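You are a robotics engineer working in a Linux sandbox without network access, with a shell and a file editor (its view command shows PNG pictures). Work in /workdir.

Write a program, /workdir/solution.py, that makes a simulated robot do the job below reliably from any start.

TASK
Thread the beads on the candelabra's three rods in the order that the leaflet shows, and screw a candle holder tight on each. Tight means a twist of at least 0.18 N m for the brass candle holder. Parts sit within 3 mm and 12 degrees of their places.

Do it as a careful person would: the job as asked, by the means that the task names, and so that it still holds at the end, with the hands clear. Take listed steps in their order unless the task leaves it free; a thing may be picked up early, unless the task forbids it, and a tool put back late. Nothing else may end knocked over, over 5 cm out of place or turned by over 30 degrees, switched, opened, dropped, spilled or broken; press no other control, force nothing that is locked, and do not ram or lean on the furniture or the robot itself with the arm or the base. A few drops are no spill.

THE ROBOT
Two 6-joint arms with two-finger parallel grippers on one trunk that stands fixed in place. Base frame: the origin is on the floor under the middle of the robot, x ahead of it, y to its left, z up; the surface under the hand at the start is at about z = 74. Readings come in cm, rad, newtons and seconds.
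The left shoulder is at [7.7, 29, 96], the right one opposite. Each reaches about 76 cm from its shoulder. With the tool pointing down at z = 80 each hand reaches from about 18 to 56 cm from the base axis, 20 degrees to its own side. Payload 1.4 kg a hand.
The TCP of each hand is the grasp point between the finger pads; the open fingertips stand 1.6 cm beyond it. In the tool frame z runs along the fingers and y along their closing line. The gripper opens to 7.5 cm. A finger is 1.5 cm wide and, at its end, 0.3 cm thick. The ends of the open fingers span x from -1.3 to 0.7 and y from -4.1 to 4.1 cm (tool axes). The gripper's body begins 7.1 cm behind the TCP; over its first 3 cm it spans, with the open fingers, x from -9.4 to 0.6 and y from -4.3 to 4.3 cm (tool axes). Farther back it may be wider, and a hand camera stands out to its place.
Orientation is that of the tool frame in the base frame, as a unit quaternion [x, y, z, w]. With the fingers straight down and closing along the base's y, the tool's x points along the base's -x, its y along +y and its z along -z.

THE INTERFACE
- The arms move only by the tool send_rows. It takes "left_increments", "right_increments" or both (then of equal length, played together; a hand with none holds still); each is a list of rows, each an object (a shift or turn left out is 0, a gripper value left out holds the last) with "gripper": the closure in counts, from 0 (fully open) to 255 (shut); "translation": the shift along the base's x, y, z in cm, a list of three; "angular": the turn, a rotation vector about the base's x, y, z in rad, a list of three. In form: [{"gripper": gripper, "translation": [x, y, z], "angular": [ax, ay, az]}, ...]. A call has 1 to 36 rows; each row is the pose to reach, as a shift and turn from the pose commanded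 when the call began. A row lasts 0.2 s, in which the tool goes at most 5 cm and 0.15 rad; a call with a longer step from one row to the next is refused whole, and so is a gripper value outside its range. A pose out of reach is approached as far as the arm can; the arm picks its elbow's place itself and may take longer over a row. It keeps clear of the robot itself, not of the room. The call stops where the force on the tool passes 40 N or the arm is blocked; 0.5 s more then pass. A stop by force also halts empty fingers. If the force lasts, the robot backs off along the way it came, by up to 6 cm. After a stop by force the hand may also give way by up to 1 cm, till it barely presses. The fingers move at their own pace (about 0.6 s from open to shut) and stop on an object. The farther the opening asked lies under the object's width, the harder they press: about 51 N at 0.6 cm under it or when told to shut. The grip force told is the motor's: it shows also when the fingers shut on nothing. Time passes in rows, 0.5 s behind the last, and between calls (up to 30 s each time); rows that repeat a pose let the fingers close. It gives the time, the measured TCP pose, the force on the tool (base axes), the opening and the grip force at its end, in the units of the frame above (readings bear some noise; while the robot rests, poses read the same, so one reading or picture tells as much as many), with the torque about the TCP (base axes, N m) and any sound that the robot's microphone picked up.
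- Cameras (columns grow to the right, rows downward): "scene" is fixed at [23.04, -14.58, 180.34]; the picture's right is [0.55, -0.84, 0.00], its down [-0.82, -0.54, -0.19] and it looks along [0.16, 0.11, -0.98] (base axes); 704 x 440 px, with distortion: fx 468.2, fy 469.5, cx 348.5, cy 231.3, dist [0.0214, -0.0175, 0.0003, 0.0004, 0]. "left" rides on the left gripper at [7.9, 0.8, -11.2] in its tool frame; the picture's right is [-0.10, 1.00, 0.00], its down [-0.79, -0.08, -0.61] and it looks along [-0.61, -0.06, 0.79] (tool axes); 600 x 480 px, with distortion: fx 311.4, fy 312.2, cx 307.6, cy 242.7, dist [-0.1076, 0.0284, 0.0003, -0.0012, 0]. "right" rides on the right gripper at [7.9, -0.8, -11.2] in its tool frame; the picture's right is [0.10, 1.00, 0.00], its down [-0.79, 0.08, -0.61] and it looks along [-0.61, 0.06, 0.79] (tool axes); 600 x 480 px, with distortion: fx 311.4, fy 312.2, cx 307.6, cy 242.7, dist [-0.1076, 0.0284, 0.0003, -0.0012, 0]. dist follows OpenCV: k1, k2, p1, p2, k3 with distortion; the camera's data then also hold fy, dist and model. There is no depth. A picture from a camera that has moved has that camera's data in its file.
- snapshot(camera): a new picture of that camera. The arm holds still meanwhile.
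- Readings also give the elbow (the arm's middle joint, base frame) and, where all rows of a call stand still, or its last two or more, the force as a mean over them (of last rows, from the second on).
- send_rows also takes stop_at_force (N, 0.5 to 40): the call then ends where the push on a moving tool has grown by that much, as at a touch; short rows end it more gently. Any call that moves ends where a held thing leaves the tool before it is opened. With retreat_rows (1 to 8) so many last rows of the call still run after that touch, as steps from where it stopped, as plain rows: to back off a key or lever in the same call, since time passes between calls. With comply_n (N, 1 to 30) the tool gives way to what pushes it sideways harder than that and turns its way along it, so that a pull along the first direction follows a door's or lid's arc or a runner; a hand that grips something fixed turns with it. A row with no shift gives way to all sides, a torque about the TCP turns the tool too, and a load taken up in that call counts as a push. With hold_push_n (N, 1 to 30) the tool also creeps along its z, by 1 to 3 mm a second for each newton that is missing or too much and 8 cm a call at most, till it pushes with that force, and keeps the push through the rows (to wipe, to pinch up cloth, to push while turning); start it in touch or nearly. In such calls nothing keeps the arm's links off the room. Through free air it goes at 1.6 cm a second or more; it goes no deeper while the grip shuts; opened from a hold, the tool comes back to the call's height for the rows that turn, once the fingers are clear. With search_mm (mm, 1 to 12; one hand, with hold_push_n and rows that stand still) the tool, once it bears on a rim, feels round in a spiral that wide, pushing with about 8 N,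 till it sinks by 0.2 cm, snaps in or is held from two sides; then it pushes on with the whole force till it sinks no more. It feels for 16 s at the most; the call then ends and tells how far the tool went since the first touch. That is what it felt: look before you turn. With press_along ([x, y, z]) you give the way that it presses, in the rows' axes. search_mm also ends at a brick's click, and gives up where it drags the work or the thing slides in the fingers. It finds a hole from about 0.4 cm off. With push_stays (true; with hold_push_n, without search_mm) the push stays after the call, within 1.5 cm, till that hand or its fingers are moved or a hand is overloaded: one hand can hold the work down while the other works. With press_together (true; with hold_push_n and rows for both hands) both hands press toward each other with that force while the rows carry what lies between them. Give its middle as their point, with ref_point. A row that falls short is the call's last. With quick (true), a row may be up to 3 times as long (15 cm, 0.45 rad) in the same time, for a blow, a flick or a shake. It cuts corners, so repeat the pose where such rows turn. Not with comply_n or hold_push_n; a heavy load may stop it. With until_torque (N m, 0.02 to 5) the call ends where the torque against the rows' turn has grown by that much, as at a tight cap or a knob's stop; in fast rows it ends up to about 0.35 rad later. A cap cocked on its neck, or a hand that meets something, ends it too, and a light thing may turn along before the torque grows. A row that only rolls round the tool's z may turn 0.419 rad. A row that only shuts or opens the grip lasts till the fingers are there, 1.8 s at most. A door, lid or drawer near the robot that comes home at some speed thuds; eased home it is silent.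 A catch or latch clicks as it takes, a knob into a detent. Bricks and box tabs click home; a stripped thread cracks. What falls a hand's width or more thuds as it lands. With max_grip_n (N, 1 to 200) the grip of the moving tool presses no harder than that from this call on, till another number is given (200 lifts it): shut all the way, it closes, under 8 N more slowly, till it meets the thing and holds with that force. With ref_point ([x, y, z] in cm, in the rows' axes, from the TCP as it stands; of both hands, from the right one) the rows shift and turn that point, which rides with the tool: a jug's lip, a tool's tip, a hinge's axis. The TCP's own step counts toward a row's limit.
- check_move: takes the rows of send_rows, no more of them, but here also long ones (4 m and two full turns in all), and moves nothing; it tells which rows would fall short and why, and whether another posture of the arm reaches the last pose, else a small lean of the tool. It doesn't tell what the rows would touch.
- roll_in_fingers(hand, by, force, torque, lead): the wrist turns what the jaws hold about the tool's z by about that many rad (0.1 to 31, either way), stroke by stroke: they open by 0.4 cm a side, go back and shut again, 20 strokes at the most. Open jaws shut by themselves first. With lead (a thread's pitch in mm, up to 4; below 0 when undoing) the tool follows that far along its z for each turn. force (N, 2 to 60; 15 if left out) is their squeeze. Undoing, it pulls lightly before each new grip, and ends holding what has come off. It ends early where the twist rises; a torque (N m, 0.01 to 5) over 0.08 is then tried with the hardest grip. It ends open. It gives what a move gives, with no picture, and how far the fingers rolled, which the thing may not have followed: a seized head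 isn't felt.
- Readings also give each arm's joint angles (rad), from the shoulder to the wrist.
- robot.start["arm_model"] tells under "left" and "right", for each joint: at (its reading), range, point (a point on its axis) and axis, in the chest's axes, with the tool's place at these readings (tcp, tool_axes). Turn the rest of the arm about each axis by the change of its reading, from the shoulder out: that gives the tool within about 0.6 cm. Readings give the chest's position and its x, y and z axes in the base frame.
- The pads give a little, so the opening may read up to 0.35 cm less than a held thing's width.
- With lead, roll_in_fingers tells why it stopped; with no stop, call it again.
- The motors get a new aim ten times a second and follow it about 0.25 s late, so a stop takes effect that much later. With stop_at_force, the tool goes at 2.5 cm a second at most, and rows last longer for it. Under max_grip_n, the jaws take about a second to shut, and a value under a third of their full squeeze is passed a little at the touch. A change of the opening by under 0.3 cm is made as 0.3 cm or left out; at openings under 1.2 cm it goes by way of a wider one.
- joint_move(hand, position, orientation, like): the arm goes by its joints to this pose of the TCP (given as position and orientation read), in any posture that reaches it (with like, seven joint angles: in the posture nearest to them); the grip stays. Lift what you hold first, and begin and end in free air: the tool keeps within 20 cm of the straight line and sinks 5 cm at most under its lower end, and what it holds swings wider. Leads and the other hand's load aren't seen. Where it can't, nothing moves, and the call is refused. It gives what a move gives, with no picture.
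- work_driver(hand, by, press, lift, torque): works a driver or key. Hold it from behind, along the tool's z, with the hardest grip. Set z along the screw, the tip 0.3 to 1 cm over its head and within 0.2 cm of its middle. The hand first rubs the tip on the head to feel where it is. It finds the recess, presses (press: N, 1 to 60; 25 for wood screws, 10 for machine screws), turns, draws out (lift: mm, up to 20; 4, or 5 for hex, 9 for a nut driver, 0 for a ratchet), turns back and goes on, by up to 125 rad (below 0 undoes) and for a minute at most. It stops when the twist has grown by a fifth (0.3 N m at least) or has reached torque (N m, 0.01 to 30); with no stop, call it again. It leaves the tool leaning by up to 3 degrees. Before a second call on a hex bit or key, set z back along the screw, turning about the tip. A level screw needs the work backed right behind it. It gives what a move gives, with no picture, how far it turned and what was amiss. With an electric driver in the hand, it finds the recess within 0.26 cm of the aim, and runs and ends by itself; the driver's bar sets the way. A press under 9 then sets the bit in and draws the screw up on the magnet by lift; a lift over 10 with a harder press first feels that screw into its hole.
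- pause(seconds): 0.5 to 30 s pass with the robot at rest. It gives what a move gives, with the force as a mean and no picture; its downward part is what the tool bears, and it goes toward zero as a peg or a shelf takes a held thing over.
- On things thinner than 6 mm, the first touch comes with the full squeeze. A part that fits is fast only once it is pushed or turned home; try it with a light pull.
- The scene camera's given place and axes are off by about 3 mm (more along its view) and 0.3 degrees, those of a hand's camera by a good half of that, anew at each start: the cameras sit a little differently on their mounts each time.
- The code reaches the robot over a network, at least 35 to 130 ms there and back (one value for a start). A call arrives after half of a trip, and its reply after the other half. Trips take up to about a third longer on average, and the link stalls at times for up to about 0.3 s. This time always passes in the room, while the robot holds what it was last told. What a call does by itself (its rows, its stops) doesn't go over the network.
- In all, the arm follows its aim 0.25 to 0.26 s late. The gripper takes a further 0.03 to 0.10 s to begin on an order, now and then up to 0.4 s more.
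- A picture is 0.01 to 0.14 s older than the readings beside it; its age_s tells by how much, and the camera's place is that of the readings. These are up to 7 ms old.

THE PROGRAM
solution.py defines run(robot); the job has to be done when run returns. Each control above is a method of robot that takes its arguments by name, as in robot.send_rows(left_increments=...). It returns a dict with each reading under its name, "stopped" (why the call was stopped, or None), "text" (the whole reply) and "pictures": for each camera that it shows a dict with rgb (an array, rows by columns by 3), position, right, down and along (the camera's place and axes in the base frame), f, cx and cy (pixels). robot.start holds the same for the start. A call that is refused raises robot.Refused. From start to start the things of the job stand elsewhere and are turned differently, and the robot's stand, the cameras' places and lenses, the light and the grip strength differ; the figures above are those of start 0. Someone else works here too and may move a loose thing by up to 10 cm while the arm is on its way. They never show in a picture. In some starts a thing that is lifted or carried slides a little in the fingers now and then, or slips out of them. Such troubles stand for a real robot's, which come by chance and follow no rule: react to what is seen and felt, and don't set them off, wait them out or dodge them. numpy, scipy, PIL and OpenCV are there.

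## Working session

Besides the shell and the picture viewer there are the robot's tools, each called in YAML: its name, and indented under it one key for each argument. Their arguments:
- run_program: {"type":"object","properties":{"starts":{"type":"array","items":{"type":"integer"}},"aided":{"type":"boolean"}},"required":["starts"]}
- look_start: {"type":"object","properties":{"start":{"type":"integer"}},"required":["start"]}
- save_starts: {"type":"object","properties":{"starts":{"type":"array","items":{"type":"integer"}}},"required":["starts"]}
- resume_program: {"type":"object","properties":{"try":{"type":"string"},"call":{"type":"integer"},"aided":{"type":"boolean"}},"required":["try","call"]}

Start 0 reads:
time_s: 0.0
left_position: [30.7, 13.54, 97.6]
left_orientation: [0.001, 1.0, -0.003, 0.007]
left_ft_force: [0.0, -0.3, -0.9]
left_wrist_torque: [-0.03, -0.01, 0.02]
left_gripper_width: 7.5
left_grasp_force: 0.0
left_joint angles: [0.517, 0.223, 0.0, 1.59, 1.312, 1.573, 0.515]
left_elbow: [12.8, 26.1, 121.7]
right_position: [26.31, -45.75, 100.69]
right_orientation: [0.0, 1.0, -0.006, 0.001]
right_ft_force: [0.5, 0.6, -0.2]
right_wrist_torque: [0.01, 0.02, 0.03]
right_gripper_width: 7.5
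right_grasp_force: 0.2
right_joint angles: [-0.56, 0.077, 0.0, 1.639, 1.419, 1.58, -0.562]
right_elbow: [9.4, -32.1, 122.28]
chest position: [-0.01, 0.0, 96.01]
chest axes: [[1.0, -0.0001, 0.0], [0.0001, 1.0, 0.0], [0.0, 0.0, 1.0]]
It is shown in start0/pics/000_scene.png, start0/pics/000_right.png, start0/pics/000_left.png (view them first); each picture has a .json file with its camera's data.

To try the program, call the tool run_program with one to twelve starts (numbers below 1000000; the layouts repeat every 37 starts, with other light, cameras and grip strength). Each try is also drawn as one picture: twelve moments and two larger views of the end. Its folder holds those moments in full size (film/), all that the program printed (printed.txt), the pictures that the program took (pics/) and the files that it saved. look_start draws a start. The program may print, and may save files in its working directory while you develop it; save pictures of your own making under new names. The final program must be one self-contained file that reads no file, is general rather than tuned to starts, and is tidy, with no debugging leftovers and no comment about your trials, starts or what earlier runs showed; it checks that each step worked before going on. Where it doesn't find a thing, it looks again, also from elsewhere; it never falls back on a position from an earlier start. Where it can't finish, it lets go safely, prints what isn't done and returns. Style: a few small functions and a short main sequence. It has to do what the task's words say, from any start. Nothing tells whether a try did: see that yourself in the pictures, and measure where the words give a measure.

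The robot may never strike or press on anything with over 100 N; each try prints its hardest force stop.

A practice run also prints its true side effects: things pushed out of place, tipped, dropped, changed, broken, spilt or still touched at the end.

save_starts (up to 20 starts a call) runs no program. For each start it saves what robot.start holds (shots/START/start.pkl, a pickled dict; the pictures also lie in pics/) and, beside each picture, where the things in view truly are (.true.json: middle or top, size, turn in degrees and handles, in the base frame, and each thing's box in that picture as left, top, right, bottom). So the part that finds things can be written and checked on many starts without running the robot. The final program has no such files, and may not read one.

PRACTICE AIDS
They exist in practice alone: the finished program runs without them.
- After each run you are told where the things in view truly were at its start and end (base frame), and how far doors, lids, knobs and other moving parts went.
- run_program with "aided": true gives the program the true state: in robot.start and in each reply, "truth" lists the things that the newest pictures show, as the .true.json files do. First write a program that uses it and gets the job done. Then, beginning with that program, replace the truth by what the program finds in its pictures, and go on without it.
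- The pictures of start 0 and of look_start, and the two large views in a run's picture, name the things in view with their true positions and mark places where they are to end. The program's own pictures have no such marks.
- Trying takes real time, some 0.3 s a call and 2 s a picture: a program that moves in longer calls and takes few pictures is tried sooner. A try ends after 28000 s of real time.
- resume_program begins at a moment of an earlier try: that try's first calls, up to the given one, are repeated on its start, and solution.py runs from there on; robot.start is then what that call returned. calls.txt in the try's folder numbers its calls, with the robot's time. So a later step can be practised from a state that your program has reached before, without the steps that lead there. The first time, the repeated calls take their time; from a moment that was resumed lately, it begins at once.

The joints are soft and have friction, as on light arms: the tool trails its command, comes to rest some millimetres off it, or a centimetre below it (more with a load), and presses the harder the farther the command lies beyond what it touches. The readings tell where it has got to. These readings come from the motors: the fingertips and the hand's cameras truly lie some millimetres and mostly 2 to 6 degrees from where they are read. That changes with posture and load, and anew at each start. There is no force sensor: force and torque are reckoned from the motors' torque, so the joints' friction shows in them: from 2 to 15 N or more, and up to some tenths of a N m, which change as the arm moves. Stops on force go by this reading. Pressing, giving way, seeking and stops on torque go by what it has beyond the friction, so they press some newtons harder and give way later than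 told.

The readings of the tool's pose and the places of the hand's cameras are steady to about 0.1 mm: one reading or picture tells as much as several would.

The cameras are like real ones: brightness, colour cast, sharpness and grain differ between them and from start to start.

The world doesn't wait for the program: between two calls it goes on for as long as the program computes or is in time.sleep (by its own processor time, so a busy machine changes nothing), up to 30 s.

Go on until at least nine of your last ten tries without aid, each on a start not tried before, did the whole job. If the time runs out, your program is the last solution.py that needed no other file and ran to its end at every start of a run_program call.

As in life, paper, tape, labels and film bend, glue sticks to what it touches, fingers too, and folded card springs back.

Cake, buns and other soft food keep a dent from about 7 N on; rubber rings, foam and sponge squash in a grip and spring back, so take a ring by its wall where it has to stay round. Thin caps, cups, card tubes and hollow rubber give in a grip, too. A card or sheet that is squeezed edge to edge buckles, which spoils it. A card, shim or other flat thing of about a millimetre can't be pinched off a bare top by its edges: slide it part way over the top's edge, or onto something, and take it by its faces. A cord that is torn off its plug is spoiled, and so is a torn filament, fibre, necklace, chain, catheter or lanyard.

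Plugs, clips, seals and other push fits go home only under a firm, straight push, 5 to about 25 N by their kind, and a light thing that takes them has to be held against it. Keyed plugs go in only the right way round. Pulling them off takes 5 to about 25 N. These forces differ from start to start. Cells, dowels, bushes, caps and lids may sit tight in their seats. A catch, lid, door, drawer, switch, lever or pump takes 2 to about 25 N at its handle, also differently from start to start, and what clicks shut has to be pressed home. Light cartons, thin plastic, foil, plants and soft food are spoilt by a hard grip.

```bash
cd /workdir; ls -laR . | head -50; cat start0/pics/*.json; nproc; free -g; python3 -c "import cv2, scipy, numpy; print(cv2.__version__, scipy.__version__, numpy.__version__)"
```

```text
.:
total 16
drwxr-xr-x  4 agent agent 4096 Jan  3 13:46 .
drwxr-xr-x 22 root  root  4096 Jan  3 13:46 ..
drwxr-xr-x  2 agent agent 4096 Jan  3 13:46 pics
drwxr-xr-x  3 agent agent 4096 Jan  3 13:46 start0

./pics:
total 8
drwxr-xr-x 2 agent agent 4096 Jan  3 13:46 .
drwxr-xr-x 4 agent agent 4096 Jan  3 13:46 ..

./start0:
total 12
drwxr-xr-x 3 agent agent 4096 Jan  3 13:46 .
drwxr-xr-x 4 agent agent 4096 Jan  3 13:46 ..
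drwxr-xr-x 2 agent agent 4096 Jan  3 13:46 pics

./start0/pics:
total 1240
drwxr-xr-x 2 agent agent   4096 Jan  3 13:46 .
drwxr-xr-x 3 agent agent   4096 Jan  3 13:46 ..
-rw-r--r-- 1 agent agent    276 Jan  1  1970 000_left.json
-rw-r--r-- 1 agent agent 429605 Jan  1  1970 000_left.png
-rw-r--r-- 1 agent agent    277 Jan  1  1970 000_right.json
-rw-r--r-- 1 agent agent 348327 Jan  1  1970 000_right.png
-rw-r--r-- 1 agent agent    273 Jan  1  1970 000_scene.json
-rw-r--r-- 1 agent agent 464707 Jan  1  1970 000_scene.png
{"position": [22.72, 14.19, 108.68], "right": [0.1006, 0.9949, -0.005], "down": [0.7767, -0.0753, 0.6253], "along": [0.6217, -0.0668, -0.7804], "f": 311.4, "cx": 307.6, "cy": 242.7, "fy": 312.2, "dist": [-0.1076, 0.0284, 0.0003, -0.0012, 0], "model": "radial", "age_s": 0.138}{"position": [18.49, -46.38, 111.92], "right": [-0.0958, 0.9953, -0.0132], "down": [0.7853, 0.0838, 0.6135], "along": [0.6117, 0.0484, -0.7896], "f": 311.4, "cx": 307.6, "cy": 242.7, "fy": 312.2, "dist": [-0.1076, 0.0284, 0.0003, -0.0012, 0], "model": "radial", "age_s": 0.121}{"position": [23.04, -14.58, 180.34], "right": [0.5459, -0.8378, 0.0], "down": [-0.822, -0.5356, -0.1938], "along": [0.1624, 0.1058, -0.981], "f": 468.2, "cx": 348.5, "cy": 231.3, "fy": 469.5, "dist": [0.0214, -0.0175, 0.0003, 0.0004, 0], "model": "radial", "age_s": 0.133}2
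               total        used        free      shared  buff/cache   available
Mem:               3           0           3           0           0           3
Swap:              0           0           0
4.12.0 1.16.1 2.3.5
```

View /workdir/start0/pics/000_scene.png

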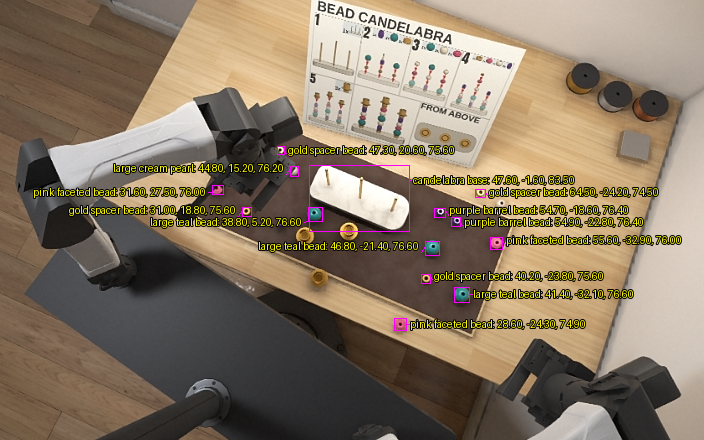

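View /workdir/start0/pics/000_right.png

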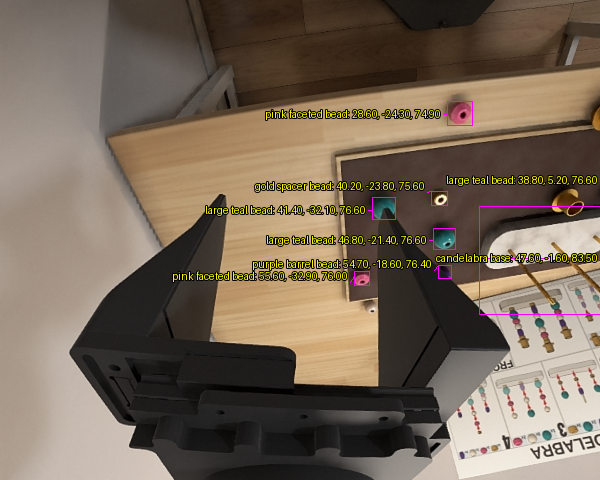

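View /workdir/start0/pics/000_left.png

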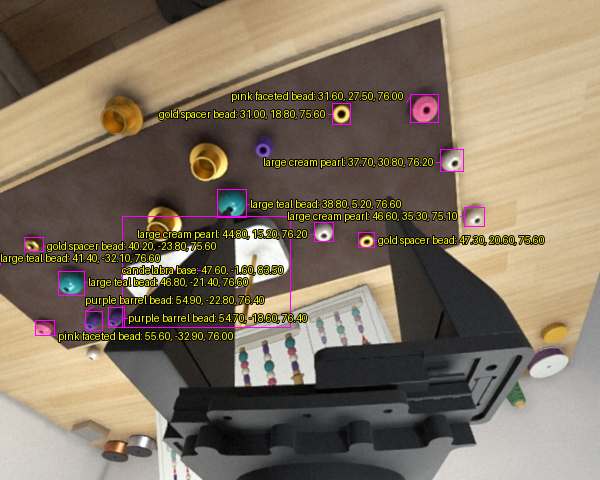

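save_starts:
  starts: [0,1,2,3,4,5,6,7,8,9,10,11,12,13,14,15,16,17,18,19]

```text
shots/0: start.pkl, pics/000_scene.true.json, pics/000_right.true.json, pics/000_left.true.json
shots/1: start.pkl, pics/000_scene.true.json, pics/000_right.true.json, pics/000_left.true.json
shots/2: start.pkl, pics/000_scene.true.json, pics/000_right.true.json, pics/000_left.true.json
shots/3: start.pkl, pics/000_scene.true.json, pics/000_right.true.json, pics/000_left.true.json
shots/4: start.pkl, pics/000_scene.true.json, pics/000_right.true.json, pics/000_left.true.json
shots/5: start.pkl, pics/000_scene.true.json, pics/000_right.true.json, pics/000_left.true.json
shots/6: start.pkl, pics/000_scene.true.json, pics/000_right.true.json, pics/000_left.true.json
shots/7: start.pkl, pics/000_scene.true.json, pics/000_right.true.json, pics/000_left.true.json
shots/8: start.pkl, pics/000_scene.true.json, pics/000_right.true.json, pics/000_left.true.json
shots/9: start.pkl, pics/000_scene.true.json, pics/000_right.true.json, pics/000_left.true.json
shots/10: start.pkl, pics/000_scene.true.json, pics/000_right.true.json, pics/000_left.true.json
shots/11: start.pkl, pics/000_scene.true.json, pics/000_right.true.json, pics/000_left.true.json
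shots/12: start.pkl, pics/000_scene.true.json, pics/000_right.true.json, pics/000_left.true.json
shots/13: start.pkl, pics/000_scene.true.json, pics/000_right.true.json, pics/000_left.true.json
shots/14: start.pkl, pics/000_scene.true.json, pics/000_right.true.json, pics/000_left.true.json
shots/15: start.pkl, pics/000_scene.true.json, pics/000_right.true.json, pics/000_left.true.json
shots/16: start.pkl, pics/000_scene.true.json, pics/000_right.true.json, pics/000_left.true.json
shots/17: start.pkl, pics/000_scene.true.json, pics/000_right.true.json, pics/000_left.true.json
shots/18: start.pkl, pics/000_scene.true.json, pics/000_right.true.json, pics/000_left.true.json
shots/19: start.pkl, pics/000_scene.true.json, pics/000_right.true.json, pics/000_left.true.json
```

look_start:
  start: 1

```text
time_s: 0.0
left_position: [26.0, 36.76, 101.8]
left_orientation: [0.003, 1.0, -0.004, -0.007]
left_ft_force: [-0.4, -0.2, -0.4]
left_wrist_torque: [-0.03, -0.03, -0.01]
left_gripper_width: 7.5
left_grasp_force: 0.0
left_joint angles: [-0.272, -0.049, 0.0, 1.724, 1.482, 1.566, -0.278]
left_elbow: [6.71, 30.21, 122.4]
right_position: [26.94, 4.37, 97.29]
right_orientation: [-0.003, 1.0, -0.002, 0.001]
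right_ft_force: [-1.0, -0.4, -0.1]
right_wrist_torque: [-0.01, 0.04, 0.02]
right_gripper_width: 7.5
right_grasp_force: 0.0
right_joint angles: [0.937, 0.646, 0.0, 0.995, 1.503, 1.574, 0.932]
right_elbow: [16.58, -15.6, 117.11]
chest position: [-0.03, -0.0, 96.01]
chest axes: [[1.0, 0.0, 0.0], [0.0, 1.0, 0.0], [0.0, 0.0, 1.0]]
head pan, tilt: [0.38, 1.073]
pictures: runs/002_start1/pics/000_scene.png, runs/002_start1/pics/000_right.png, runs/002_start1/pics/000_left.png
```

```bash
cd /workdir; ls -R shots/0 runs; cat shots/0/pics/000_scene.true.json; python3 -c "
import pickle
d=pickle.load(open('shots/0/start.pkl','rb'))
for k,v in d.items():
    if k=='pictures':
        for c,p in v.items(): print(c,{a:(b if a!='rgb' else b.shape) for a,b in p.items()})
    else: print(k,':',v)
"
```

```text
runs:
002_start1

runs/002_start1:
pics

runs/002_start1/pics:
000_left.json
000_left.png
000_right.json
000_right.png
000_scene.json
000_scene.png

shots/0:
pics
start.pkl

shots/0/pics:
000_left.json
000_left.png
000_left.true.json
000_right.json
000_right.png
000_right.true.json
000_scene.json
000_scene.png
000_scene.true.json
{"time_s": 0.0, "things": [{"name": "candelabra base", "centre": [47.6, -1.6, 83.5], "size": [23.0, 8.4, 16.7], "yaw": -80.0, "tilt": 0, "foot_top_z": [75.1, 91.8], "box": [309, 165, 409, 231]}, {"name": "gold spacer bead", "centre": [47.3, 20.6, 75.6], "size": [1.9, 1.9, 1.1], "yaw": 93.0, "tilt": 0, "foot_top_z": [75.1, 76.2], "box": [277, 146, 284, 154]}, {"name": "large teal bead", "centre": [46.8, -21.4, 76.6], "size": [3.2, 3.2, 3.0], "yaw": -117.0, "tilt": 0, "foot_top_z": [75.1, 78.1], "box": [425, 241, 439, 255]}, {"name": "pink faceted bead", "centre": [55.6, -32.9, 76.0], "size": [2.6, 2.6, 1.8], "yaw": -118.0, "tilt": 0, "foot_top_z": [75.1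, 76.9], "box": [490, 237, 502, 249]}, {"name": "large cream pearl", "centre": [46.6, 35.3, 75.1], "size": [2.4, 2.4, 2.1], "yaw": -170.0, "tilt": 0, "foot_top_z": [74.0, 76.1]}, {"name": "purple barrel bead", "centre": [54.7, -18.6, 76.4], "size": [2.0, 2.0, 2.6], "yaw": -24.0, "tilt": 0, "foot_top_z": [75.1, 77.7], "box": [434, 208, 445, 217]}, {"name": "gold spacer bead", "centre": [31.0, 18.8, 75.6], "size": [1.9, 1.9, 1.1], "yaw": 26.0, "tilt": 0, "foot_top_z": [75.1, 76.2], "box": [242, 207, 251, 216]}, {"name": "purple barrel bead", "centre": [54.9, -22.8, 76.4], "size": [2.0, 2.0, 2.6], "yaw": 43.0, "tilt": 0, "foot_top_z": [75.1, 77.7], "box": [451, 217, 460, 226]}, {"name": "large cream pearl", "centre": [37.7, 30.8, 76.2], "size": [2.4, 2.4, 2.1], "yaw": -159.0, "tilt": 0, "foot_top_z": [75.1, 77.2]}, {"name": "large teal bead", "centre": [41.4, -32.1, 76.6], "size": [3.2, 3.2, 3.0], "yaw": 43.0, "tilt": 0, "foot_top_z": [75.1, 78.1], "box": [454, 287, 469, 302]}, {"name": "large cream pearl", "centre": [44.8, 15.2, 76.2], "size": [2.4, 2.4, 2.1], "yaw": -174.0, "tilt": 0, "foot_top_z": [75.1, 77.2], "box": [290, 166, 298, 176]}, {"name": "pink faceted bead", "centre": [28.6, -24.3, 74.9], "size": [2.6, 2.6, 1.8], "yaw": -23.0, "tilt": 180, "foot_top_z": [74.0, 75.8], "box": [394, 318, 406, 330]}, {"name": "gold spacer bead", "centre": [64.5, -24.2, 74.5], "size": [1.9, 1.9, 1.1], "yaw": 23.0, "tilt": 0, "foot_top_z": [74.0, 75.1], "box": [475, 189, 485, 197]}, {"name": "gold spacer bead", "centre": [40.2, -23.8, 75.6], "size": [1.9, 1.9, 1.1], "yaw": -162.0, "tilt": 0, "foot_top_z": [75.1, 76.2], "box": [421, 274, 430, 283]}, {"name": "large teal bead", "centre": [38.8, 5.2, 76.6], "size": [3.2, 3.2, 3.0], "yaw": -68.0, "tilt": 0, "foot_top_z": [75.1, 78.1],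 "box": [308, 207, 322, 221]}, {"name": "pink faceted bead", "centre": [31.6, 27.5, 76.0], "size": [2.6, 2.6, 1.8], "yaw": -73.0, "tilt": 0, "foot_top_z": [75.1, 76.9], "box": [212, 185, 223, 194]}]}stopped : None
text : time_s: 0.0
left_position: [30.7, 13.54, 97.6]
left_orientation: [0.001, 1.0, -0.003, 0.007]
left_ft_force: [0.0, -0.3, -0.9]
left_wrist_torque: [-0.03, -0.01, 0.02]
left_gripper_width: 7.5
left_grasp_force: 0.0
left_joint angles: [0.517, 0.223, 0.0, 1.59, 1.312, 1.573, 0.515]
left_elbow: [12.8, 26.1, 121.7]
right_position: [26.31, -45.75, 100.69]
right_orientation: [0.0, 1.0, -0.006, 0.001]
right_ft_force: [0.5, 0.6, -0.2]
right_wrist_torque: [0.01, 0.02, 0.03]
right_gripper_width: 7.5
right_grasp_force: 0.2
right_joint angles: [-0.56, 0.077, 0.0, 1.639, 1.419, 1.58, -0.562]
right_elbow: [9.4, -32.1, 122.28]
chest position: [-0.01, 0.0, 96.01]
chest axes: [[1.0, -0.0001, 0.0], [0.0001, 1.0, 0.0], [0.0, 0.0, 1.0]]
time_s : 0.0
left_position : [30.7, 13.54, 97.6]
left_orientation : [0.001, 1.0, -0.003, 0.007]
left_ft_force : [0.0, -0.3, -0.9]
left_wrist_torque : [-0.03, -0.01, 0.02]
left_gripper_width : 7.5
left_grasp_force : 0.0
left_joint angles : [0.517, 0.223, 0.0, 1.59, 1.312, 1.573, 0.515]
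left_elbow : [12.8, 26.1, 121.7]
right_position : [26.31, -45.75, 100.69]
right_orientation : [0.0, 1.0, -0.006, 0.001]
right_ft_force : [0.5, 0.6, -0.2]
right_wrist_torque : [0.01, 0.02, 0.03]
right_gripper_width : 7.5
right_grasp_force : 0.2
right_joint angles : [-0.56, 0.077, 0.0, 1.639, 1.419, 1.58, -0.562]
right_elbow : [9.4, -32.1, 122.28]
chest position : [-0.01, 0.0, 96.01]
chest axes : [[1.0, -0.0001, 0.0], [0.0001, 1.0, 0.0], [0.0, 0.0, 1.0]]
scene {'position': array([ 23.04, -14.58, 180.34]), 'right': array([ 0.5459, -0.8378,  0.    ]), 'down': array([-0.822 , -0.5356, -0.1938]), 'along': array([ 0.1624,  0.1058, -0.981 ]), 'f': 468.2, 'cx': 348.5, 'cy': 231.3, 'fy': 469.5, 'dist': array([ 0.0214, -0.0175,  0.0003,  0.0004,  0.    ]), 'model': 'radial', 'age_s': 0.133, 'rgb': (440, 704, 3)}
right {'position': array([ 18.49, -46.38, 111.92]), 'right': array([-0.0958,  0.9953, -0.0132]), 'down': array([0.7853, 0.0838, 0.6135]), 'along': array([ 0.6117,  0.0484, -0.7896]), 'f': 311.4, 'cx': 307.6, 'cy': 242.7, 'fy': 312.2, 'dist': array([-0.1076,  0.0284,  0.0003, -0.0012,  0.    ]), 'model': 'radial', 'age_s': 0.121, 'rgb': (480, 600, 3)}
left {'position': array([ 22.72,  14.19, 108.68]), 'right': array([ 0.1006,  0.9949, -0.005 ]), 'down': array([ 0.7767, -0.0753,  0.6253]), 'along': array([ 0.6217, -0.0668, -0.7804]), 'f': 311.4, 'cx': 307.6, 'cy': 242.7, 'fy': 312.2, 'dist': array([-0.1076,  0.0284,  0.0003, -0.0012,  0.    ]), 'model': 'radial', 'age_s': 0.138, 'rgb': (480, 600, 3)}
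arm_model : {'left': {'at': [0.51592, 0.22323, 0.0, 1.59034, 1.31266, 1.57289, 0.5147], 'range': [[-2.58309, 3.01942], [-1.53589, 2.05949], [0.0, 0.0], [0.03491, 3.05433], [-1.53589, 1.53589], [0.03491, 3.10669], [-2.05949, 2.05949]], 'point': [[6.0, 30.0, -4.09], [7.74, 29.01, 0.0], [7.74, 29.01, 0.0], [12.82, 26.13, 25.75], [34.76, 13.69, 25.68], [38.3, 11.68, 18.34], [34.91, 13.61, 14.75]], 'axis': [[0.0, 0.0, -1.0], [0.4933, 0.8699, 0.0], [0.0, 0.0, 0.0], [0.4933, 0.8699, 0.0], [0.4933, 0.8699, 0.0], [0.8698, -0.4933, 0.0153], [-0.0144, 0.0058, 0.9999]], 'slides': [False, False, False, False, False, False, False], 'tcp': [30.7, 13.54, 1.59], 'tool_axes': [[-0.9999, 0.0011, -0.0144], [0.0012, 1.0, -0.0057], [0.0144, -0.0058, -0.9999]]}, 'right': {'at': [-0.56077, 0.07645, 0.0, 1.63904, 1.41878, 1.5804, -0.56112], 'range': [[-2.58309, 3.01942], [-1.53589, 2.05949], [0.0, 0.0], [0.03491, 3.05433], [-1.53589, 1.53589], [0.03491, 3.10669], [-2.05949, 2.05949]], 'point': [[6.0, -30.0, -4.09], [7.7, -31.06, 0.0], [7.7, -31.06, 0.0], [9.4, -32.13, 26.32], [30.67, -45.49, 28.73], [34.06, -47.62, 21.36], [30.72, -45.56, 17.8]], 'axis': [[0.0, 0.0, 1.0], [0.5318, 0.8468, 0.0], [0.0, 0.0, 0.0], [0.5318, 0.8468, 0.0], [0.5318, 0.8468, 0.0], [-0.8468, 0.5318, -0.0074], [0.0012, -0.0121, -0.9999]], 'slides': [False, False, False, False, False, False, False], 'tcp': [26.33, -45.72, 4.69], 'tool_axes': [[-1.0, -0.0004, -0.0012], [-0.0004, 0.9999, -0.0121], [0.0012, -0.0121, -0.9999]]}}
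```

View /workdir/runs/002_start1/pics/000_scene.png

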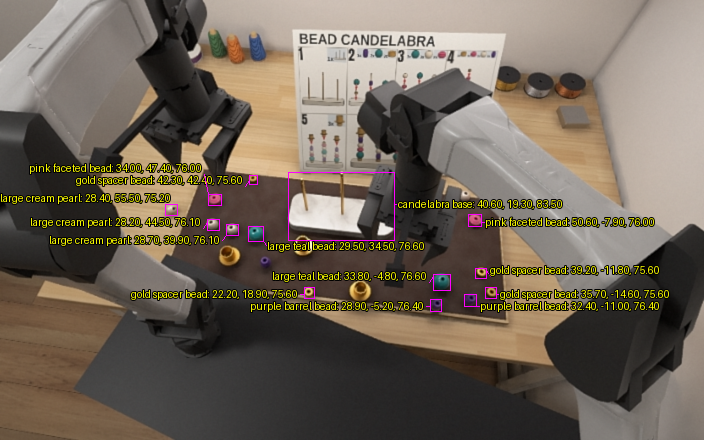

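save_starts:
  starts: [20,21,22,23,24,25,26,27,28,29,30,31,32,33,34,35,36,37,38,39]

```text
shots/20: start.pkl, pics/000_scene.true.json, pics/000_right.true.json, pics/000_left.true.json
shots/21: start.pkl, pics/000_scene.true.json, pics/000_right.true.json, pics/000_left.true.json
shots/22: start.pkl, pics/000_scene.true.json, pics/000_right.true.json, pics/000_left.true.json
shots/23: start.pkl, pics/000_scene.true.json, pics/000_right.true.json, pics/000_left.true.json
shots/24: start.pkl, pics/000_scene.true.json, pics/000_right.true.json, pics/000_left.true.json
shots/25: start.pkl, pics/000_scene.true.json, pics/000_right.true.json, pics/000_left.true.json
shots/26: start.pkl, pics/000_scene.true.json, pics/000_right.true.json, pics/000_left.true.json
shots/27: start.pkl, pics/000_scene.true.json, pics/000_right.true.json, pics/000_left.true.json
shots/28: start.pkl, pics/000_scene.true.json, pics/000_right.true.json, pics/000_left.true.json
shots/29: start.pkl, pics/000_scene.true.json, pics/000_right.true.json, pics/000_left.true.json
shots/30: start.pkl, pics/000_scene.true.json, pics/000_right.true.json, pics/000_left.true.json
shots/31: start.pkl, pics/000_scene.true.json, pics/000_right.true.json, pics/000_left.true.json
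shots/32: start.pkl, pics/000_scene.true.json, pics/000_right.true.json, pics/000_left.true.json
shots/33: start.pkl, pics/000_scene.true.json, pics/000_right.true.json, pics/000_left.true.json
shots/34: start.pkl, pics/000_scene.true.json, pics/000_right.true.json, pics/000_left.true.json
shots/35: start.pkl, pics/000_scene.true.json, pics/000_right.true.json, pics/000_left.true.json
shots/36: start.pkl, pics/000_scene.true.json, pics/000_right.true.json, pics/000_left.true.json
shots/37: start.pkl, pics/000_scene.true.json, pics/000_right.true.json, pics/000_left.true.json
shots/38: start.pkl, pics/000_scene.true.json, pics/000_right.true.json, pics/000_left.true.json
shots/39: start.pkl, pics/000_scene.true.json, pics/000_right.true.json, pics/000_left.true.json
```

```bash
cd /workdir; mkdir -p dev; cat > dev/mont.py <<'E'
import pickle, numpy as np, cv2, sys
def load(s): return pickle.load(open(f'/workdir/shots/{s}/start.pkl','rb'))
if __name__=='__main__':
  for g in range(4):
    ims=[]
    for s in range(g*9,g*9+9):
        im=load(s)['pictures']['scene']['rgb'].copy()
        im=cv2.resize(im,(704,440))
        cv2.putText(im,str(s),(5,25),0,1,(255,0,0),2); ims.append(im)
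    m=np.vstack([np.hstack(ims[i*3:i*3+3]) for i in range(3)])
    cv2.imwrite(f'/workdir/pics/m{g}.png',m[...,::-1])
E
sleep 20; python3 dev/mont.py; python3 - <<'E'
import sys; sys.path.insert(0,'/workdir/dev')
from mont import *
import json
for s in range(40):
    d=load(s); p=d['pictures']['scene']
    t=json.load(open(f'/workdir/shots/{s}/pics/000_scene.true.json'))['things']
    b=[x for x in t if x['name']=='candelabra base']
    print(s,p['rgb'].shape,p['position'],p['along'],p['f'],[(x['centre'],x['yaw'],x['foot_top_z'],x['size']) for x in b], d['left_position'],d['right_position'],d['chest position'])
E
```

```text
0 (440, 704, 3) [ 23.04 -14.58 180.34] [ 0.1624  0.1058 -0.981 ] 468.2 [([47.6, -1.6, 83.5], -80.0, [75.1, 91.8], [23.0, 8.4, 16.7])] [30.7, 13.54, 97.6] [26.31, -45.75, 100.69] [-0.01, 0.0, 96.01]
1 (440, 704, 3) [  1.43   2.41 148.78] [ 0.443   0.1774 -0.8788] 384.3 [([40.6, 19.3, 83.5], -75.0, [75.1, 91.8], [23.0, 8.4, 16.7])] [26.0, 36.76, 101.8] [26.94, 4.37, 97.29] [-0.03, -0.0, 96.01]
2 (440, 704, 3) [ -2.62  74.37 128.94] [ 0.3885 -0.795  -0.4658] 580.8 [([46.0, -3.8, 83.5], -85.0, [75.1, 91.8], [23.0, 8.4, 16.7])] [25.41, 9.71, 101.29] [34.45, -19.4, 97.43] [-0.0, -0.01, 96.01]
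3 (440, 704, 3) [-15.8  101.72 126.87] [ 0.4463 -0.8238 -0.3496] 607.9 [([52.3, -3.6, 83.5], -84.0, [75.1, 91.8], [23.0, 8.4, 16.7])] [31.75, 10.06, 97.51] [24.54, -48.08, 97.27] [0.0, 0.01, 96.0]
4 (440, 704, 3) [ -6.29  87.4  112.77] [ 0.4393 -0.8316 -0.3398] 607.9 [([46.5, 12.2, 83.5], -80.0, [75.1, 91.8], [23.0, 8.4, 16.7])] [31.36, 23.78, 99.62] [29.39, -41.41, 97.34] [0.01, 0.0, 95.98]
5 (440, 704, 3) [ 18.86  86.39 115.63] [ 0.2579 -0.9068 -0.3334] 584.3 [([46.1, -0.5, 83.5], -93.0, [75.1, 91.8], [23.0, 8.4, 16.7])] [31.93, 9.43, 97.5] [34.24, -19.5, 97.42] [-0.01, 0.01, 96.01]
6 (440, 704, 3) [ 20.44 121.68 124.6 ] [ 0.2053 -0.9289 -0.3081] 607.9 [([52.0, -4.7, 83.5], -99.0, [75.1, 91.8], [23.0, 8.4, 16.7])] [27.42, 44.42, 100.11] [28.99, -16.44, 101.4] [-0.01, -0.0, 95.99]
7 (440, 704, 3) [-64.85 124.29 158.95] [ 0.5344 -0.7184 -0.4454] 607.9 [([37.1, 5.1, 83.5], -79.0, [75.1, 91.8], [23.0, 8.4, 16.7])] [30.77, 12.49, 97.5] [31.41, -11.45, 97.46] [-0.0, 0.0, 96.0]
8 (440, 704, 3) [  1.89  87.23 123.39] [ 0.4292 -0.7798 -0.4557] 574.5 [([41.7, 1.2, 83.5], 9.0, [75.1, 91.8], [23.0, 8.4, 16.7])] [28.09, 17.76, 100.64] [29.63, -40.69, 97.21] [-0.01, -0.02, 96.01]
9 (440, 704, 3) [ 27.13  84.36 106.74] [ 0.1825 -0.9632 -0.1974] 607.9 [([52.8, -16.8, 83.5], -98.0, [75.1, 91.8], [23.0, 8.4, 16.7])] [29.9, 39.68, 97.38] [31.6, -23.6, 97.47] [-0.0, -0.0, 95.99]
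10 (440, 704, 3) [-11.55  83.62 113.1 ] [ 0.5417 -0.7834 -0.3046] 588.4 [([44.1, 7.6, 83.5], -88.0, [75.1, 91.8], [23.0, 8.4, 16.7])] [29.41, 26.26, 97.48] [27.2, -2.85, 97.4] [-0.02, -0.0, 95.99]
11 (440, 704, 3) [  1.35 -10.74 176.93] [ 0.4132  0.0283 -0.9102] 607.9 [([46.1, -6.8, 83.5], -85.0, [75.1, 91.8], [23.0, 8.4, 16.7])] [31.15, 11.68, 97.52] [24.08, -48.73, 102.3] [-0.01, -0.0, 96.0]
12 (440, 704, 3) [ 15.1  -22.48 183.41] [ 0.2101  0.1824 -0.9605] 595.1 [([50.9, -4.8, 83.5], -79.0, [75.1, 91.8], [23.0, 8.4, 16.7])] [28.26, 43.32, 99.37] [23.66, -48.98, 100.26] [0.0, 0.0, 96.0]
13 (440, 704, 3) [ 27.86  81.27 123.73] [ 0.0497 -0.8898 -0.4537] 563.3 [([43.8, -6.5, 83.5], -97.0, [75.1, 91.8], [23.0, 8.4, 16.7])] [31.63, 10.6, 97.5] [34.28, -19.63, 97.46] [0.01, 0.0, 95.99]
14 (440, 704, 3) [  2.71  97.03 109.54] [ 0.4892 -0.8165 -0.3066] 607.9 [([50.1, 18.5, 83.5], -77.0, [75.1, 91.8], [23.0, 8.4, 16.7])] [33.62, 35.33, 97.5] [30.72, -37.61, 97.19] [0.01, 0.01, 95.99]
15 (440, 704, 3) [ 17.08  91.62 126.85] [ 0.2497 -0.8443 -0.4741] 531.3 [([52.3, 9.7, 83.5], -76.0, [75.1, 91.8], [23.0, 8.4, 16.7])] [29.63, 26.0, 102.99] [29.55, -40.76, 97.15] [-0.0, 0.0, 96.01]
16 (440, 704, 3) [  1.78  -0.61 148.7 ] [ 0.4648 -0.0448 -0.8843] 356.4 [([45.7, -5.3, 83.5], -91.0, [75.1, 91.8], [23.0, 8.4, 16.7])] [25.53, 9.71, 102.81] [31.47, -11.06, 97.42] [-0.02, -0.01, 96.01]
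17 (440, 704, 3) [ 17.31  84.8  109.96] [ 0.108  -0.9478 -0.2999] 607.9 [([39.6, -4.5, 83.5], -88.0, [75.1, 91.8], [23.0, 8.4, 16.7])] [26.82, 5.32, 97.52] [32.89, -25.83, 97.47] [0.0, -0.01, 96.0]
18 (440, 704, 3) [ 49.67  91.45 117.85] [ 0.025  -0.9403 -0.3395] 607.9 [([61.1, -6.3, 83.5], -101.0, [75.1, 91.8], [23.0, 8.4, 16.7])] [27.48, 44.35, 97.24] [33.64, -20.69, 97.47] [0.01, -0.0, 96.0]
19 (440, 704, 3) [ 40.85  86.82 123.19] [ 0.1228 -0.9244 -0.3612] 607.9 [([53.6, -11.5, 83.5], -103.0, [75.1, 91.8], [23.0, 8.4, 16.7])] [28.22, 43.31, 97.45] [29.9, -14.8, 100.59] [0.01, 0.01, 95.98]
20 (440, 704, 3) [  1.22  -1.75 148.41] [ 0.4059 -0.1218 -0.9058] 316.4 [([41.7, -11.4, 83.5], -91.0, [75.1, 91.8], [23.0, 8.4, 16.7])] [27.35, 1.3, 97.53] [33.06, -28.88, 97.44] [-0.01, 0.0, 96.01]
21 (440, 704, 3) [ 15.07  32.42 180.48] [ 0.285  -0.2691 -0.92  ] 526.0 [([46.1, 3.2, 83.5], -96.0, [75.1, 91.8], [23.0, 8.4, 16.7])] [24.5, 48.09, 97.23] [31.16, -12.13, 100.23] [0.0, 0.01, 96.01]
22 (440, 704, 3) [-41.51  95.85 138.04] [ 0.6367 -0.6444 -0.4235] 607.9 [([49.8, 20.4, 83.5], -76.0, [75.1, 91.8], [23.0, 8.4, 16.7])] [30.39, 38.41, 97.44] [30.97, -36.95, 97.09] [0.01, 0.0, 96.01]
23 (440, 704, 3) [  1.11   1.09 148.19] [ 0.3826  0.0735 -0.921 ] 354.3 [([39.3, 3.0, 83.5], -88.0, [75.1, 91.8], [23.0, 8.4, 16.7])] [34.63, 19.12, 97.39] [25.93, -8.12, 100.41] [0.0, 0.01, 95.99]
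24 (440, 704, 3) [ -1.46  90.03 107.22] [ 0.3569 -0.8941 -0.2705] 607.9 [([40.0, 12.6, 83.5], -81.0, [75.1, 91.8], [23.0, 8.4, 16.7])] [29.27, 26.61, 97.46] [27.25, -0.28, 97.41] [-0.01, 0.01, 95.98]
25 (440, 704, 3) [  1.94   0.83 148.89] [ 0.487   0.0613 -0.8713] 325.8 [([45.4, 8.4, 83.5], 100.0, [75.1, 91.8], [23.0, 8.4, 16.7])] [29.79, 14.73, 102.21] [26.4, -6.87, 102.03] [-0.02, -0.01, 96.01]
26 (440, 704, 3) [  1.38  73.29 112.38] [ 0.5717 -0.7719 -0.2781] 607.9 [([52.6, -2.8, 83.5], -87.0, [75.1, 91.8], [23.0, 8.4, 16.7])] [31.95, 9.79, 97.52] [25.28, -47.43, 97.43] [-0.02, -0.0, 95.99]
27 (440, 704, 3) [-11.4   81.96 121.68] [ 0.4865 -0.7782 -0.3971] 607.9 [([43.3, 3.7, 83.5], -82.0, [75.1, 91.8], [23.0, 8.4, 16.7])] [28.69, 17.2, 100.97] [31.06, -12.18, 97.45] [0.01, -0.0, 95.99]
28 (440, 704, 3) [ 18.09  93.96 114.21] [ 0.3379 -0.8849 -0.3208] 573.9 [([53.8, 4.5, 83.5], -92.0, [75.1, 91.8], [23.0, 8.4, 16.7])] [29.32, 26.52, 97.59] [29.42, -40.69, 97.28] [-0.02, 0.0, 96.0]
29 (440, 704, 3) [ -3.03  86.74 109.51] [ 0.4056 -0.8875 -0.2187] 607.9 [([48.7, -4.7, 83.5], -101.0, [75.1, 91.8], [23.0, 8.4, 16.7])] [30.84, 12.48, 97.47] [30.21, -13.98, 97.45] [0.0, 0.01, 95.99]
30 (440, 704, 3) [ 12.59  81.83 122.76] [ 0.3116 -0.8306 -0.4616] 607.9 [([50.6, 5.5, 83.5], -84.0, [75.1, 91.8], [23.0, 8.4, 16.7])] [36.11, 23.52, 97.45] [31.23, -11.38, 97.44] [0.02, -0.0, 96.01]
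31 (440, 704, 3) [-54.92 200.41 139.24] [ 0.4064 -0.8856 -0.2249] 607.9 [([53.1, -4.3, 83.5], -89.0, [75.1, 91.8], [23.0, 8.4, 16.7])] [27.16, 44.7, 97.29] [33.7, -20.61, 97.47] [0.0, 0.01, 96.0]
32 (440, 704, 3) [  0.43  76.4  115.01] [ 0.3984 -0.8616 -0.3144] 607.9 [([45.5, 0.8, 83.5], -92.0, [75.1, 91.8], [23.0, 8.4, 16.7])] [26.49, 7.09, 97.5] [30.22, -13.88, 97.45] [0.01, 0.0, 95.99]
33 (440, 704, 3) [  0.78   1.51 148.02] [ 0.3488  0.0983 -0.932 ] 292.9 [([41.7, 7.2, 83.5], -76.0, [75.1, 91.8], [23.0, 8.4, 16.7])] [29.15, 26.59, 97.45] [27.03, -3.24, 97.42] [0.0, 0.0, 96.0]
34 (440, 704, 3) [  8.53 -17.33 215.8 ] [ 0.193   0.0888 -0.9772] 607.9 [([48.9, -1.9, 83.5], -77.0, [75.1, 91.8], [23.0, 8.4, 16.7])] [30.52, 13.23, 97.47] [30.5, -13.32, 97.45] [-0.01, 0.0, 96.0]
35 (440, 704, 3) [ 12.24  79.25 107.61] [ 0.3853 -0.8986 -0.21  ] 607.9 [([48.1, -14.8, 83.5], -96.0, [75.1, 91.8], [23.0, 8.4, 16.7])] [27.12, 3.4, 97.5] [32.24, -22.63, 99.51] [-0.01, 0.01, 95.99]
36 (440, 704, 3) [ 11.97  71.28 108.77] [ 0.4219 -0.8704 -0.2537] 595.5 [([54.9, -1.1, 83.5], -79.0, [75.1, 91.8], [23.0, 8.4, 16.7])] [30.25, 14.16, 97.5] [25.21, -47.48, 99.93] [-0.01, 0.01, 96.0]
37 (440, 704, 3) [  9.94 -25.31 207.14] [ 0.2828  0.1998 -0.9381] 607.9 [([47.6, -1.6, 83.5], -80.0, [75.1, 91.8], [23.0, 8.4, 16.7])] [30.12, 14.45, 97.56] [30.62, -13.53, 100.49] [0.01, -0.01, 95.99]
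38 (440, 704, 3) [  1.4    4.22 149.71] [ 0.4831  0.3398 -0.807 ] 301.3 [([40.6, 19.3, 83.5], -75.0, [75.1, 91.8], [23.0, 8.4, 16.7])] [28.59, 33.55, 97.44] [27.22, 2.52, 97.32] [0.02, -0.02, 96.01]
39 (440, 704, 3) [  5.76  81.11 117.06] [ 0.3148 -0.8725 -0.3738] 607.9 [([46.0, -3.8, 83.5], -85.0, [75.1, 91.8], [23.0, 8.4, 16.7])] [29.77, 15.1, 97.48] [25.92, -47.01, 102.79] [0.0, -0.0, 95.99]
```

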